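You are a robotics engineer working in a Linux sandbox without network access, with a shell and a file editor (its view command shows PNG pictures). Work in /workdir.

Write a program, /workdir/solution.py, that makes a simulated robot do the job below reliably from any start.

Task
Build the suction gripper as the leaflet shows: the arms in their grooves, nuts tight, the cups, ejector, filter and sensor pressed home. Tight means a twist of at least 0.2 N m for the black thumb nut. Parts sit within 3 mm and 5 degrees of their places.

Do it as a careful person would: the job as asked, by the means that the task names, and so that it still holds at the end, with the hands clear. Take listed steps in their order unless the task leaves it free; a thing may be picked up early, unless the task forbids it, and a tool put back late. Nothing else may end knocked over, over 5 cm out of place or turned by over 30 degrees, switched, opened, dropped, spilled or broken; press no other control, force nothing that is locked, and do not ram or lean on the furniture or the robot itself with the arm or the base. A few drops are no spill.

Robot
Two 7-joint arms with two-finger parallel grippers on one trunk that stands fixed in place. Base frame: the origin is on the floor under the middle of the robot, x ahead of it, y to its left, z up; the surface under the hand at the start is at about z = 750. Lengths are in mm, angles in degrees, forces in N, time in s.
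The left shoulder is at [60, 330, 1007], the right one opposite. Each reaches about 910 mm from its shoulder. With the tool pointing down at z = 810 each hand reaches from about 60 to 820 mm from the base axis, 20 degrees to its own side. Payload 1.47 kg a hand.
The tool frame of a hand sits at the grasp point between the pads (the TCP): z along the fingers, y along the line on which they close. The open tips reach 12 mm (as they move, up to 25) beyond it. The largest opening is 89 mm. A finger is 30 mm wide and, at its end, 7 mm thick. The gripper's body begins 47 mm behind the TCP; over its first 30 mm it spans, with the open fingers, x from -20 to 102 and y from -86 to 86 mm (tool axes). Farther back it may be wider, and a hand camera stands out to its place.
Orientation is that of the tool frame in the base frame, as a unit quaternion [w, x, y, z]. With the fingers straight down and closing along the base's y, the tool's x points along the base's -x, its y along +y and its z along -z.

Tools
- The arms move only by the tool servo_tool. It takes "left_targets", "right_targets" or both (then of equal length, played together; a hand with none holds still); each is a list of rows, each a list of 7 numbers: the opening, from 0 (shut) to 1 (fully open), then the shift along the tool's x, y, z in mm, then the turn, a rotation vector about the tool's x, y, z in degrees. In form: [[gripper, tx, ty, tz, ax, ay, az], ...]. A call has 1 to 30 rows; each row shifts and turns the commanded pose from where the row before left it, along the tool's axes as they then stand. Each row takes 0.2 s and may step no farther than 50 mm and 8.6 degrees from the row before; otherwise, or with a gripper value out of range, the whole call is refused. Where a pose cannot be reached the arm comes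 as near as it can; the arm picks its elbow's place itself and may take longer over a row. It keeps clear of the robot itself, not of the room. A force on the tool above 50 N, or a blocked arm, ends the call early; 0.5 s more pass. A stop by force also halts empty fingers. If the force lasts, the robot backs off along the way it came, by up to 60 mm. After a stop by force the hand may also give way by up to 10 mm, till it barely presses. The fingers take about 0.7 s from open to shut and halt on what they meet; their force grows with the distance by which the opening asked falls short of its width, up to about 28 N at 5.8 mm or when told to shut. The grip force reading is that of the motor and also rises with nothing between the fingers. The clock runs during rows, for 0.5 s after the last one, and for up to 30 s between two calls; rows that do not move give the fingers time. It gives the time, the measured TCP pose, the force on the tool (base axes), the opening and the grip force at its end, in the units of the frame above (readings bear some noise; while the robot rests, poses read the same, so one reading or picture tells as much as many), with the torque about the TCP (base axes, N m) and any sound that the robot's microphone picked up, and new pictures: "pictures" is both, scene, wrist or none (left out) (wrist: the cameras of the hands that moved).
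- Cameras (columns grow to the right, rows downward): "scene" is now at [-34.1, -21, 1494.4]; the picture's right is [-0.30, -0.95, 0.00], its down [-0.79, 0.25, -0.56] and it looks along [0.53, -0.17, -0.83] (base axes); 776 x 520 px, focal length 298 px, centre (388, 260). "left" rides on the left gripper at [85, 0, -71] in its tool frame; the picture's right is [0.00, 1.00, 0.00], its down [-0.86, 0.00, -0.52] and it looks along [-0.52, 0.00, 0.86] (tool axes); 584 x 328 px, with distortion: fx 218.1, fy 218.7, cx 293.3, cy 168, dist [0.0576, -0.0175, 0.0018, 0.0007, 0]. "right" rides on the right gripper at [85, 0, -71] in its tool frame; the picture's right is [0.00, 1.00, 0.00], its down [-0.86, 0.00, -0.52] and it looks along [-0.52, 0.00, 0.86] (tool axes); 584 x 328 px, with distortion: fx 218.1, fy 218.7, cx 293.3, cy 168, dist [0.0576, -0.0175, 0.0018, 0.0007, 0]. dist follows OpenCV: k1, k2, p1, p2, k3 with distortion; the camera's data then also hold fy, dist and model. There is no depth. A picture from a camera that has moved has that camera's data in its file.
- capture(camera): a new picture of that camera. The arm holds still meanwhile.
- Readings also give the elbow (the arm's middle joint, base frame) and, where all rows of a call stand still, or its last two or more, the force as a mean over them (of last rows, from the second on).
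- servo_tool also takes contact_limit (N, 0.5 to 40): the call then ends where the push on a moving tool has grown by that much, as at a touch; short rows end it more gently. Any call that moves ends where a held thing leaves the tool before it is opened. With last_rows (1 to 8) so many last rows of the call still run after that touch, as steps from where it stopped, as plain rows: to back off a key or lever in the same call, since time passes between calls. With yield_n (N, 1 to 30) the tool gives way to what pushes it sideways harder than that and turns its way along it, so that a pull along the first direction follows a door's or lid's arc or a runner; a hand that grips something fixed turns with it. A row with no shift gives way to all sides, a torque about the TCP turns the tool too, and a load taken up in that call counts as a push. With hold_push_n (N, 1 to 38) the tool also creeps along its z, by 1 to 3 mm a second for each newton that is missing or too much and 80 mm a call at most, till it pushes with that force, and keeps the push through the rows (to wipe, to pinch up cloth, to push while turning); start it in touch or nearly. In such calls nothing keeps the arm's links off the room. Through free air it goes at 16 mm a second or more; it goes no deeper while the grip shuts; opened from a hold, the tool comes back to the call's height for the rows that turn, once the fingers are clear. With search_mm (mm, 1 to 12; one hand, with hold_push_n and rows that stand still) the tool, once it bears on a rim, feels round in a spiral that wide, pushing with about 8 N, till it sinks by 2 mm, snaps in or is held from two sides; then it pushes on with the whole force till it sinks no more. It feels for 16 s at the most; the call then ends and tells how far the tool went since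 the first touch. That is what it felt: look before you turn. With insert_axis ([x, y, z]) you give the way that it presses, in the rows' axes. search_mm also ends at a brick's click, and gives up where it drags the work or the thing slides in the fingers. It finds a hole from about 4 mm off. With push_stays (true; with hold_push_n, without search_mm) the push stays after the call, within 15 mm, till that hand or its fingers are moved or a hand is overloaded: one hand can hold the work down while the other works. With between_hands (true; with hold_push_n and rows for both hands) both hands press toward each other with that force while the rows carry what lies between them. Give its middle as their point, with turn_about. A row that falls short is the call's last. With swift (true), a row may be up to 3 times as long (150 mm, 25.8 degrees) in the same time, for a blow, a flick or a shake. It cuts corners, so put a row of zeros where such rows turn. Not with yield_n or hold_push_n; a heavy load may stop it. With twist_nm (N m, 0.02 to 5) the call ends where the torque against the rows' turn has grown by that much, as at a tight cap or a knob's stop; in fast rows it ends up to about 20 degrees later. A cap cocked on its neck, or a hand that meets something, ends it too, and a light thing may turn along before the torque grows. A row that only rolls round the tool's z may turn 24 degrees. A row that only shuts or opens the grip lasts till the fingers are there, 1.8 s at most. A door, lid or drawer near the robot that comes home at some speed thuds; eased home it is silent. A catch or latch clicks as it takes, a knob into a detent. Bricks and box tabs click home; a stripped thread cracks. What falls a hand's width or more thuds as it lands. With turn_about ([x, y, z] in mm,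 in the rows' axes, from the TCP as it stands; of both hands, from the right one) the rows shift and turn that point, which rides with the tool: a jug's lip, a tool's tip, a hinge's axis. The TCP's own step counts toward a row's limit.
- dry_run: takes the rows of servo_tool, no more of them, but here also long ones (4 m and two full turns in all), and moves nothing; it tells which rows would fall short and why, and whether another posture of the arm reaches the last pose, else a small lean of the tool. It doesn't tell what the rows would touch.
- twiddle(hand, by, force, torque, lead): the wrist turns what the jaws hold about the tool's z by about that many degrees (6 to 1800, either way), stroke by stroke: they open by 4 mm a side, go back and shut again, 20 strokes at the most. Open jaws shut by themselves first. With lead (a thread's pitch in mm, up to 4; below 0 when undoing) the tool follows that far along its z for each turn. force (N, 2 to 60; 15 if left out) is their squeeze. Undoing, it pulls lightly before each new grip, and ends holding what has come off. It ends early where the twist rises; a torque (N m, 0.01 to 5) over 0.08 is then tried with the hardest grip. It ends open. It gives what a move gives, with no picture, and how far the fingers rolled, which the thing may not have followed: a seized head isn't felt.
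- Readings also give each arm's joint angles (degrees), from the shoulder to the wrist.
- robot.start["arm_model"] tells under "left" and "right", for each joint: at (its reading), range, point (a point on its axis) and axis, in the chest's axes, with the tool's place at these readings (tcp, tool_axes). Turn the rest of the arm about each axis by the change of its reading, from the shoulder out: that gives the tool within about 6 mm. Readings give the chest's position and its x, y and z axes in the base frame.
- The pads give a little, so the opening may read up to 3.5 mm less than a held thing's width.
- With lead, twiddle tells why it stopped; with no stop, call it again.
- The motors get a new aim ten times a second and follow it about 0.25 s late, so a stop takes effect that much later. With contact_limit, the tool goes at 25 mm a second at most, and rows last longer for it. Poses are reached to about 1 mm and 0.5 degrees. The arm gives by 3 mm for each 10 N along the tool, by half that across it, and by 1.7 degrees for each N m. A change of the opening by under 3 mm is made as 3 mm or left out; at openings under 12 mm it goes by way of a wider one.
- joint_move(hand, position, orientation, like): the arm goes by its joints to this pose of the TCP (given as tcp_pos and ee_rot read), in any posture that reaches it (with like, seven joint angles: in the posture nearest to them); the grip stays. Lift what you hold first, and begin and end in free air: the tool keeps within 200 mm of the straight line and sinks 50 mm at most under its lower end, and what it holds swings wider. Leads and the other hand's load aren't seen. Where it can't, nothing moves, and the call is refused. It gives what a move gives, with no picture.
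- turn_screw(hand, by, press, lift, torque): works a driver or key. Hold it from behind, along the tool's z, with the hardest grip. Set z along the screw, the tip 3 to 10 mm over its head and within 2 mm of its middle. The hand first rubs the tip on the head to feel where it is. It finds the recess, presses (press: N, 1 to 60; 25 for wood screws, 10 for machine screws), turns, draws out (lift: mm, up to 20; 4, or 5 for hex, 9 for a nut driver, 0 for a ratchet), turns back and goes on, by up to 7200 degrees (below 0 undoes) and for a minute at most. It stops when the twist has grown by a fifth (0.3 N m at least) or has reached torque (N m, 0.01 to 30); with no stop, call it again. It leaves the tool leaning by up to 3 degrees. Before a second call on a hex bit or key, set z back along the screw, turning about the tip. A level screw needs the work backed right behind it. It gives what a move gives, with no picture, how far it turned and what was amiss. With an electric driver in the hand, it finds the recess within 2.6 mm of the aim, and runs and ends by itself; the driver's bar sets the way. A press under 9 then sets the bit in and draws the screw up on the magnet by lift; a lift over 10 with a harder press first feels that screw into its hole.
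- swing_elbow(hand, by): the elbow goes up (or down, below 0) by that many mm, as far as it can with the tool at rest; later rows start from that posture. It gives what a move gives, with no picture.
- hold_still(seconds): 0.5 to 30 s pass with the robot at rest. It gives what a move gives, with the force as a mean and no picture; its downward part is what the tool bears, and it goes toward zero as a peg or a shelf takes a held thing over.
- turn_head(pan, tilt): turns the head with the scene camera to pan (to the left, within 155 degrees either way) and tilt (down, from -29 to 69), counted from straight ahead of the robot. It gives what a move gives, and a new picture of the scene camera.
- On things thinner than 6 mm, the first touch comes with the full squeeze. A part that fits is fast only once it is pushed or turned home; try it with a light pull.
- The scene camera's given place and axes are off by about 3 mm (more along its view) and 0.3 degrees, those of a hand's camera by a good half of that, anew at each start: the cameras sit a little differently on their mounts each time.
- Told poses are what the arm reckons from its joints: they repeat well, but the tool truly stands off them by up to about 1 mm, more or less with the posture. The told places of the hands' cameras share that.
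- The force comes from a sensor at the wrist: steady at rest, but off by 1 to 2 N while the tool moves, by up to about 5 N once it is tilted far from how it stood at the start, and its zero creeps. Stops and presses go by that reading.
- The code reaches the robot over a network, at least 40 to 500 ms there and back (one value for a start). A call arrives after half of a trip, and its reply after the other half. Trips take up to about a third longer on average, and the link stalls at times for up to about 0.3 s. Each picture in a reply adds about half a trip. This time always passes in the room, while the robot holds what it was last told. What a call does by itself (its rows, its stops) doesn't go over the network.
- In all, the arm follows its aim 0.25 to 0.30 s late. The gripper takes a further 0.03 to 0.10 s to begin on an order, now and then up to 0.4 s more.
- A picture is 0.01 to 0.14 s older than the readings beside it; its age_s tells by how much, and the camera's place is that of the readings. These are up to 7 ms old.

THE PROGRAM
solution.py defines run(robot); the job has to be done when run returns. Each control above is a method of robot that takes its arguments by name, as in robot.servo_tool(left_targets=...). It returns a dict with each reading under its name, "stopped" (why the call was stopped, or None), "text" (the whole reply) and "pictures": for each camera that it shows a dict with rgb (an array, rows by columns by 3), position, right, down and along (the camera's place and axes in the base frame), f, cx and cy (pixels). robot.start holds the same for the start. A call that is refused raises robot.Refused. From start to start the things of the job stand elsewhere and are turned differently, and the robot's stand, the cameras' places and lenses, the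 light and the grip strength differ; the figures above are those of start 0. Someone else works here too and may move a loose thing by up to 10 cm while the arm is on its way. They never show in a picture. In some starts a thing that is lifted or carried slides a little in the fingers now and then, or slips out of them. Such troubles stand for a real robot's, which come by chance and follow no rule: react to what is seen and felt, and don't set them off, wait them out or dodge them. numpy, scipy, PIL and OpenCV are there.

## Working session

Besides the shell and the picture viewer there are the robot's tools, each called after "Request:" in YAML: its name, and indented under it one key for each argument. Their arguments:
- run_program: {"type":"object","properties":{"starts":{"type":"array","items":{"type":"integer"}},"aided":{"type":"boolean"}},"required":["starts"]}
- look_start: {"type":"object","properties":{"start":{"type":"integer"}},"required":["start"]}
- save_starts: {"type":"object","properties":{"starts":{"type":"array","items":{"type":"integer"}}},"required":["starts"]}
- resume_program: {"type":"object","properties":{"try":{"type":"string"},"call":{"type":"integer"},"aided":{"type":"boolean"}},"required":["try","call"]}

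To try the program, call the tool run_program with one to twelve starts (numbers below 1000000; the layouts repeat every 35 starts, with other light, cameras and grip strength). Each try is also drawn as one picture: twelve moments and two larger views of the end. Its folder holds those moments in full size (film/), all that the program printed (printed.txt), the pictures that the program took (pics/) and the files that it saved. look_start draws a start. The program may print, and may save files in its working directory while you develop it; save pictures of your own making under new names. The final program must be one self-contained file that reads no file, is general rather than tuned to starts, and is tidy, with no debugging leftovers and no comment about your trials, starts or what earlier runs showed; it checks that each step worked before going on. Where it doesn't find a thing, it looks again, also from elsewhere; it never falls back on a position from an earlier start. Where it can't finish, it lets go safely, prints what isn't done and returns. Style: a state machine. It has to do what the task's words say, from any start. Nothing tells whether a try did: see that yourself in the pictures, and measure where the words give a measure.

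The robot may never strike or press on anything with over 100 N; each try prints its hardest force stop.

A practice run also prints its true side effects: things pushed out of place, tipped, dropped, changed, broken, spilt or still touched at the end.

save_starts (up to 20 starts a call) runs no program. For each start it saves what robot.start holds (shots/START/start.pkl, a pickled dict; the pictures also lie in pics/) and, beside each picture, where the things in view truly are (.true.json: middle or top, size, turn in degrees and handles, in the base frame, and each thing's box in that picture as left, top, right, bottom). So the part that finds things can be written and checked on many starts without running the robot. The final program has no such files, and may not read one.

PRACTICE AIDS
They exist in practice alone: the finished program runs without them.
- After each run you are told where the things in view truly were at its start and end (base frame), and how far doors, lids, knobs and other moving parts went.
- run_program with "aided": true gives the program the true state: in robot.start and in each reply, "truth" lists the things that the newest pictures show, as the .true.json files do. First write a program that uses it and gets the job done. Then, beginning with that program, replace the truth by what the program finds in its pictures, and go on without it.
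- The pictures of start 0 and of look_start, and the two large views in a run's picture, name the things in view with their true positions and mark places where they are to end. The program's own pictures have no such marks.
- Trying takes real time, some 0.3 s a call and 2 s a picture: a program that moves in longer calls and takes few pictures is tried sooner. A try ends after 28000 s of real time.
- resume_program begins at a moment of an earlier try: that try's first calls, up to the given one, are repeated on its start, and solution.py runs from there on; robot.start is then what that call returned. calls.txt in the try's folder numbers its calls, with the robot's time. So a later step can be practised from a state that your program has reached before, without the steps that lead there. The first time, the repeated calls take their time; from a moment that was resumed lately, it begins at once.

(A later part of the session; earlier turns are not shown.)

```bash
cd /workdir && for s in 17 52 87 122; do echo == $s; grep -B1 -A1 -E "depth (push|pull|free|touch)" runs/010_start$s/log.txt | grep -v "^--" | cut -c1-190 | sed 's/blue bellows cup//; s/stopped in row//'; done | head -110
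```

```text
== 17
servo r T3.4/8.3 p [541.2 -61.7 838.8] d [0.2 0.3 7.3] [ 0.    0.11 -0.23] F [ 0.2 -0.4  0.9] w 29.2 gf 27.9  12 (right hand): TOUCH
  depth touch [ 0.2  0.3 -2.7]
    c1touch  [541.0, -61.0, 817.0] -17.0 2 [800.0, 834.0]
servo r T7.0/17.0 p [543.7 -61.3 832.3] d [ 2.5  0.4 13.5] [ 0.23 -0.57 -0.  ] F [-3.7 -4.2 20.7] w 29.2 gf 28.4 heard: snap
  depth push [ 2.7  0.7 -9.2]
    c1push  [543.0, -61.0, 810.0] -17.0 3 [793.0, 827.0]
servo r T4.0/10.0 p [542.7 -61.7 840.3] d [-1.  -0.4  0. ] [0. 0. 0.] F [ 0.  -0.1 -0.9] w 29.2 gf 27.7 
  depth pull [ 1.7  0.3 -1.2]
    c1pull  [542.0, -61.0, 818.0] -17.0 4 [801.0, 836.0]
servo r T1.2/1.5 p [543.2 -62.  899.7] d [-0.5 -0.7 -0.6] [ 0.11 -0.   -0.  ] F [ 0.3 -0.3  0. ] w 44.3 gf 0.1 
  depth free [ 2.2  0.  58.2]
    c1free  [542.0, -63.0, 810.0] -16.0 4 [793.0, 827.0]
servo r T2.9/7.8 p [541.1  93.2 840.6] d [ 0.1 -0.8  9.1] [-0.04  0.16 -0.  ] F [-0.6 -1.2  0.2] w 29.2 gf 28.2  9 (right hand): TOUCH
  depth touch [ 0.1 -0.8 -0.9]
    c2touch  [541.0, 93.0, 818.0] 89.0 4 [801.0, 835.0]
servo r T6.9/21.1 p [540.9  93.1 832.3] d [ 1.15  1.09 11.7 ] [ 0.48 -0.54 -0.1 ] F [-2.1 -4.1 16.3] w 29.2 gf 27.9 heard: snap
  depth push [-0.1 -0.9 -9.2]
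    c2push  [541.0, 93.0, 810.0] 89.0 3 [793.0, 827.0]
servo r T3.9/12.4 p [539.4  92.7 839.7] d [-1.5 -0.4 -0.6] [ 0.16  0.04 -0.  ] F [-0.1 -0.5 -1.2] w 29.2 gf 27.9 
  depth pull [-1.6 -1.3 -1.8]
    c2pull  [539.0, 92.0, 818.0] 89.0 4 [801.0, 835.0]
servo r T1.1/1.6 p [538.8  92.7 899.9] d [-2.1 -0.4 -0.4] [ 0.16  0.04 -0.  ] F [-0.1 -0.8 -0.4] w 44.3 gf 0.1 
  depth free [-2.2 -1.3 58.4]
    c2free  [539.0, 94.0, 811.0] 89.0 5 [793.0, 828.0]
== 52
servo r T2.9/6.7 p [542.1 -61.9 839.7] d [-0.2  0.1  8.2] [0.11 0.11 0.  ] F [-0.1  0.1  1. ] w 29.3 gf 27.6  11 (right hand): TOUCH
  depth touch [-0.2  0.1 -1.8]
    c1touch  [541.0, -62.0, 817.0] -17.0 1 [801.0, 833.0]
servo r T6.6/21.6 p [546.3 -61.2 833.1] d [ 4.2  0.7 13.4] [ 0.23 -0.8  -0.12] F [-2.7 -3.3 20. ] w 29.3 gf 28.4 heard: snap
  depth push [ 4.   0.8 -8.4]
    c1push  [545.0, -61.0, 810.0] -16.0 6 [793.0, 828.0]
servo r T3.8/9.8 p [545.9 -60.9 840.6] d [-0.4  0.3 -0.5] [-0.   -0.11 -0.  ] F [ 0.   0.5 -0.8] w 29.3 gf 27.3 
  depth pull [ 3.6  1.1 -0.9]
    c1pull  [544.0, -61.0, 818.0] -16.0 6 [800.0, 836.0]
servo r T1.1/1.8 p [545.5 -61.2 900.8] d [-0.8  0.  -0.3] [ 0.11 -0.11 -0.  ] F [0.1 0.  0. ] w 44.5 gf 0.1 
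  depth free [ 3.2  0.8 59.3]
joint r T2.6/2.9 p [ 689.2 -473.3  946.7] d [0.2 0.7 0.2] [-0.11  0.   -0.11] F [-0.3  0.3  0.2] w 44.5 gf 0.1 
servo r T2.6/7.2 p [542.6  93.9 841.7] d [ 0.3 -0.1 10.2] [-0.11  0.11 -0.11] F [-0.1 -0.2  0.2] w 29.6 gf 27.9  10 (right hand): TOUCH
  depth touch [ 0.3 -0.1  0.2]
    c2touch  [542.0, 94.0, 818.0] 89.0 3 [802.0, 835.0]
servo r T6.6/18.2 p [545.3  94.1 833.2] d [ 4.05  1.39 11.5 ] [ 0.23 -0.69 -0.11] F [-1.6 -4.2 16. ] w 29.6 gf 28.1 heard: snap
  depth push [ 3.   0.1 -8.3]
    c2push  [543.0, 94.0, 810.0] 89.0 7 [792.0, 828.0]
servo r T3.8/11.2 p [546.7  95.5 840.5] d [ 1.4  1.4 -0.7] [-0.   -0.11  0.  ] F [ 0.  -0.5 -1. ] w 29.6 gf 28.4 
  depth pull [ 4.4  1.5 -1. ]
    c2pull  [545.0, 95.0, 818.0] 89.0 8 [800.0, 836.0]
servo r T1.0/2.2 p [545.8  95.  900.9] d [ 0.5  0.9 -0.3] [ 0.11 -0.11 -0.  ] F [-0.2  0.  -0.3] w 44.8 gf 0.0 
  depth free [ 3.5  1.  59.4]
    c2free  [546.0, 96.0, 811.0] 87.0 4 [793.0, 828.0]
== 87
servo r T2.7/7.8 p [541.1 -61.3 840.2] d [ 0.1 -0.6  8.7] [-0.23  0.   -0.23] F [-0.6 -1.8  0.7] w 29.3 gf 28.0  10 (right hand): TOUCH
  depth touch [ 0.1 -0.6 -1.3]
    c1touch  [541.0, -61.0, 818.0] -17.0 0 [802.0, 834.0]
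servo r T6.5/15.9 p [543.8 -60.  832.5] d [ 2.7  1.3 12.3] [ 0.23 -0.69  0.  ] F [-2.4 -5.1 18.8] w 29.3 gf 27.9 heard: snap
  depth push [ 2.8  0.7 -9. ]
    c1push  [543.0, -61.0, 810.0] -17.0 4 [793.0, 827.0]
servo r T3.8/9.7 p [543.3 -59.3 840.2] d [-0.5  0.7 -0.3] [ 0.23 -0.    0.  ] F [ 0.   0.1 -1.2] w 29.3 gf 27.7 
  depth pull [ 2.3  1.4 -1.3]
    c1pull  [542.0, -60.0, 818.0] -16.0 4 [800.0, 835.0]
servo r T1.1/2.0 p [543.2 -59.3 900.3] d [-0.6  0.7 -0.2] [ 0.23 -0.    0.  ] F [-0.1 -0.4 -0.6] w 44.4 gf 0.0 
  depth free [ 2.2  1.4 58.8]
joint r T3.3/3.7 p [ 680.2 -474.5  944.8] d [-0.42 -0.5  -0.22] [0.34 0.08 0.06] F [0.1 0.3 0. ] w 44.4 gf 0.0 
servo r T3.9/7.0 p [553.8  13.4 826.8] d [ 21.18 -81.9   -3.22] [-0.1  -0.04  0.56] F [-0.3 -0.1 -0.1] w 20.5 gf 28.2 
  depth touch [ 21.18 -81.9  -13.22]
    c2touch  [544.0, -61.0, 810.0] -15.0 3 [793.0, 827.0]
servo r T6.4/11.5 p [551.8  13.5 808.6] d [ 20.52 -80.6   -1.42] [-0.1  -0.04  0.56] F [-0.4  0.1 -0.3] w 20.5 gf 28.2 
  depth push [ 19.18 -81.8  -31.42]
    c2push  [544.0, -61.0, 810.0] -15.0 3 [793.0, 827.0]
servo r T3.8/8.6 p [573.3 -66.6 815.3] d [ 21.5 -80.1  -1.3] [-0.1  -0.04  0.56] F [-0.1  0.1 -0.3] w 20.5 gf 27.9 
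  depth pull [  40.68 -161.9   -24.72]
    c2pull  [558.0, -112.0, 810.0] -15.0 2 [794.0, 827.0]
servo r T1.0/3.5 p [573.4 -67.9 875.4] d [ 21.6 -81.4  -1.2] [-0.08 -0.04  0.45] F [-0.2  0.4 -0.3] w 44.4 gf 0.0 
  depth free [  40.78 -163.2    35.38]
    c2free  [557.0, -118.0, 810.0] -16.0 3 [793.0, 827.0]
== 122
servo r T3.3/6.8 p [539.5 -63.3 837.6] d [ 0.  -0.3  6.1] [0. 0. 0.] F [-0.6 -0.1  0.5] w 29.0 gf 28.0  12 (right hand): TOUCH
  depth touch [ 0.  -0.3 -3.9]
    c1touch  [540.0, -63.0, 819.0] -14.0 1 [803.0, 835.0]
servo r T6.7/16.4 p [541.9 -61.9 828.6] d [ 2.4  1.4 11. ] [ 0.34 -0.46  0.  ] F [-3.7 -2.1 17.6] w 29.0 gf 28.2 heard: snap
  depth push [  2.4   1.1 -12.9]
    c1push  [542.0, -62.0, 810.0] -14.0 1 [794.0, 826.0]
servo r T3.8/11.9 p [541.4 -61.5 836.1] d [-0.5  0.4 -0.5] [0. 0. 0.] F [ 0.   0.2 -1.2] w 29.0 gf 27.8 
  depth pull [ 1.9  1.5 -5.4]
    c1pull  [541.0, -62.0, 818.0] -14.0 1 [801.0, 834.0]
servo r T1.1/1.1 p [541.4 -62.4 896.3] d [-0.5 -0.5 -0.3] [ 0.11 -0.11  0.  ] F [-0.2  0.1  0. ] w 44.4 gf 0.0 
  depth free [ 1.9  0.6 54.8]
    c1free  [541.0, -63.0, 810.0] -14.0 2 [794.0, 827.0]
servo r T4.0/8.4 p [543.8  19.4 824.2] d [ 18.35 -73.6   -2.87] [0.02 0.2  1.09] F [-0.2  0.   0.2] w 20.3 gf 27.2 
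  depth touch [ 18.35 -73.6  -12.87]
    c2touch  [541.0, -63.0, 810.0] -14.0 2 [794.0, 827.0]
servo r T6.7/13.6 p [542.9  19.  806.5] d [ 18.78 -72.79  -0.57] [0.02 0.09 1.09] F [-0.3 -0.2  2.3] w 20.3 gf 28.2 
  depth push [ 17.45 -74.   -30.57]
    c2push  [541.0, -64.0, 810.0] -14.0 2 [794.0, 827.0]
servo r T3.9/10.3 p [562.8 -53.4 813.4] d [ 19.9 -72.4  -1.1] [0.02 0.2  1.09] F [-0.5  0.   0.1] w 20.3 gf 27.9 
  depth pull [  37.35 -146.4   -23.67]
    c2pull  [554.0, -101.0, 810.0] -5.0 1 [794.0, 826.0]
servo r T1.0/2.7 p [562.5 -53.6 873. ] d [ 19.6 -72.6  -1.5] [0.05 0.2  0.98] F [-0.2  0.2  0.3] w 44.4 gf 0.1 
  depth free [  37.05 -146.6    35.93]
    c2free  [554.0, -106.0, 810.0] -4.0 4 [793.0, 827.0]
```

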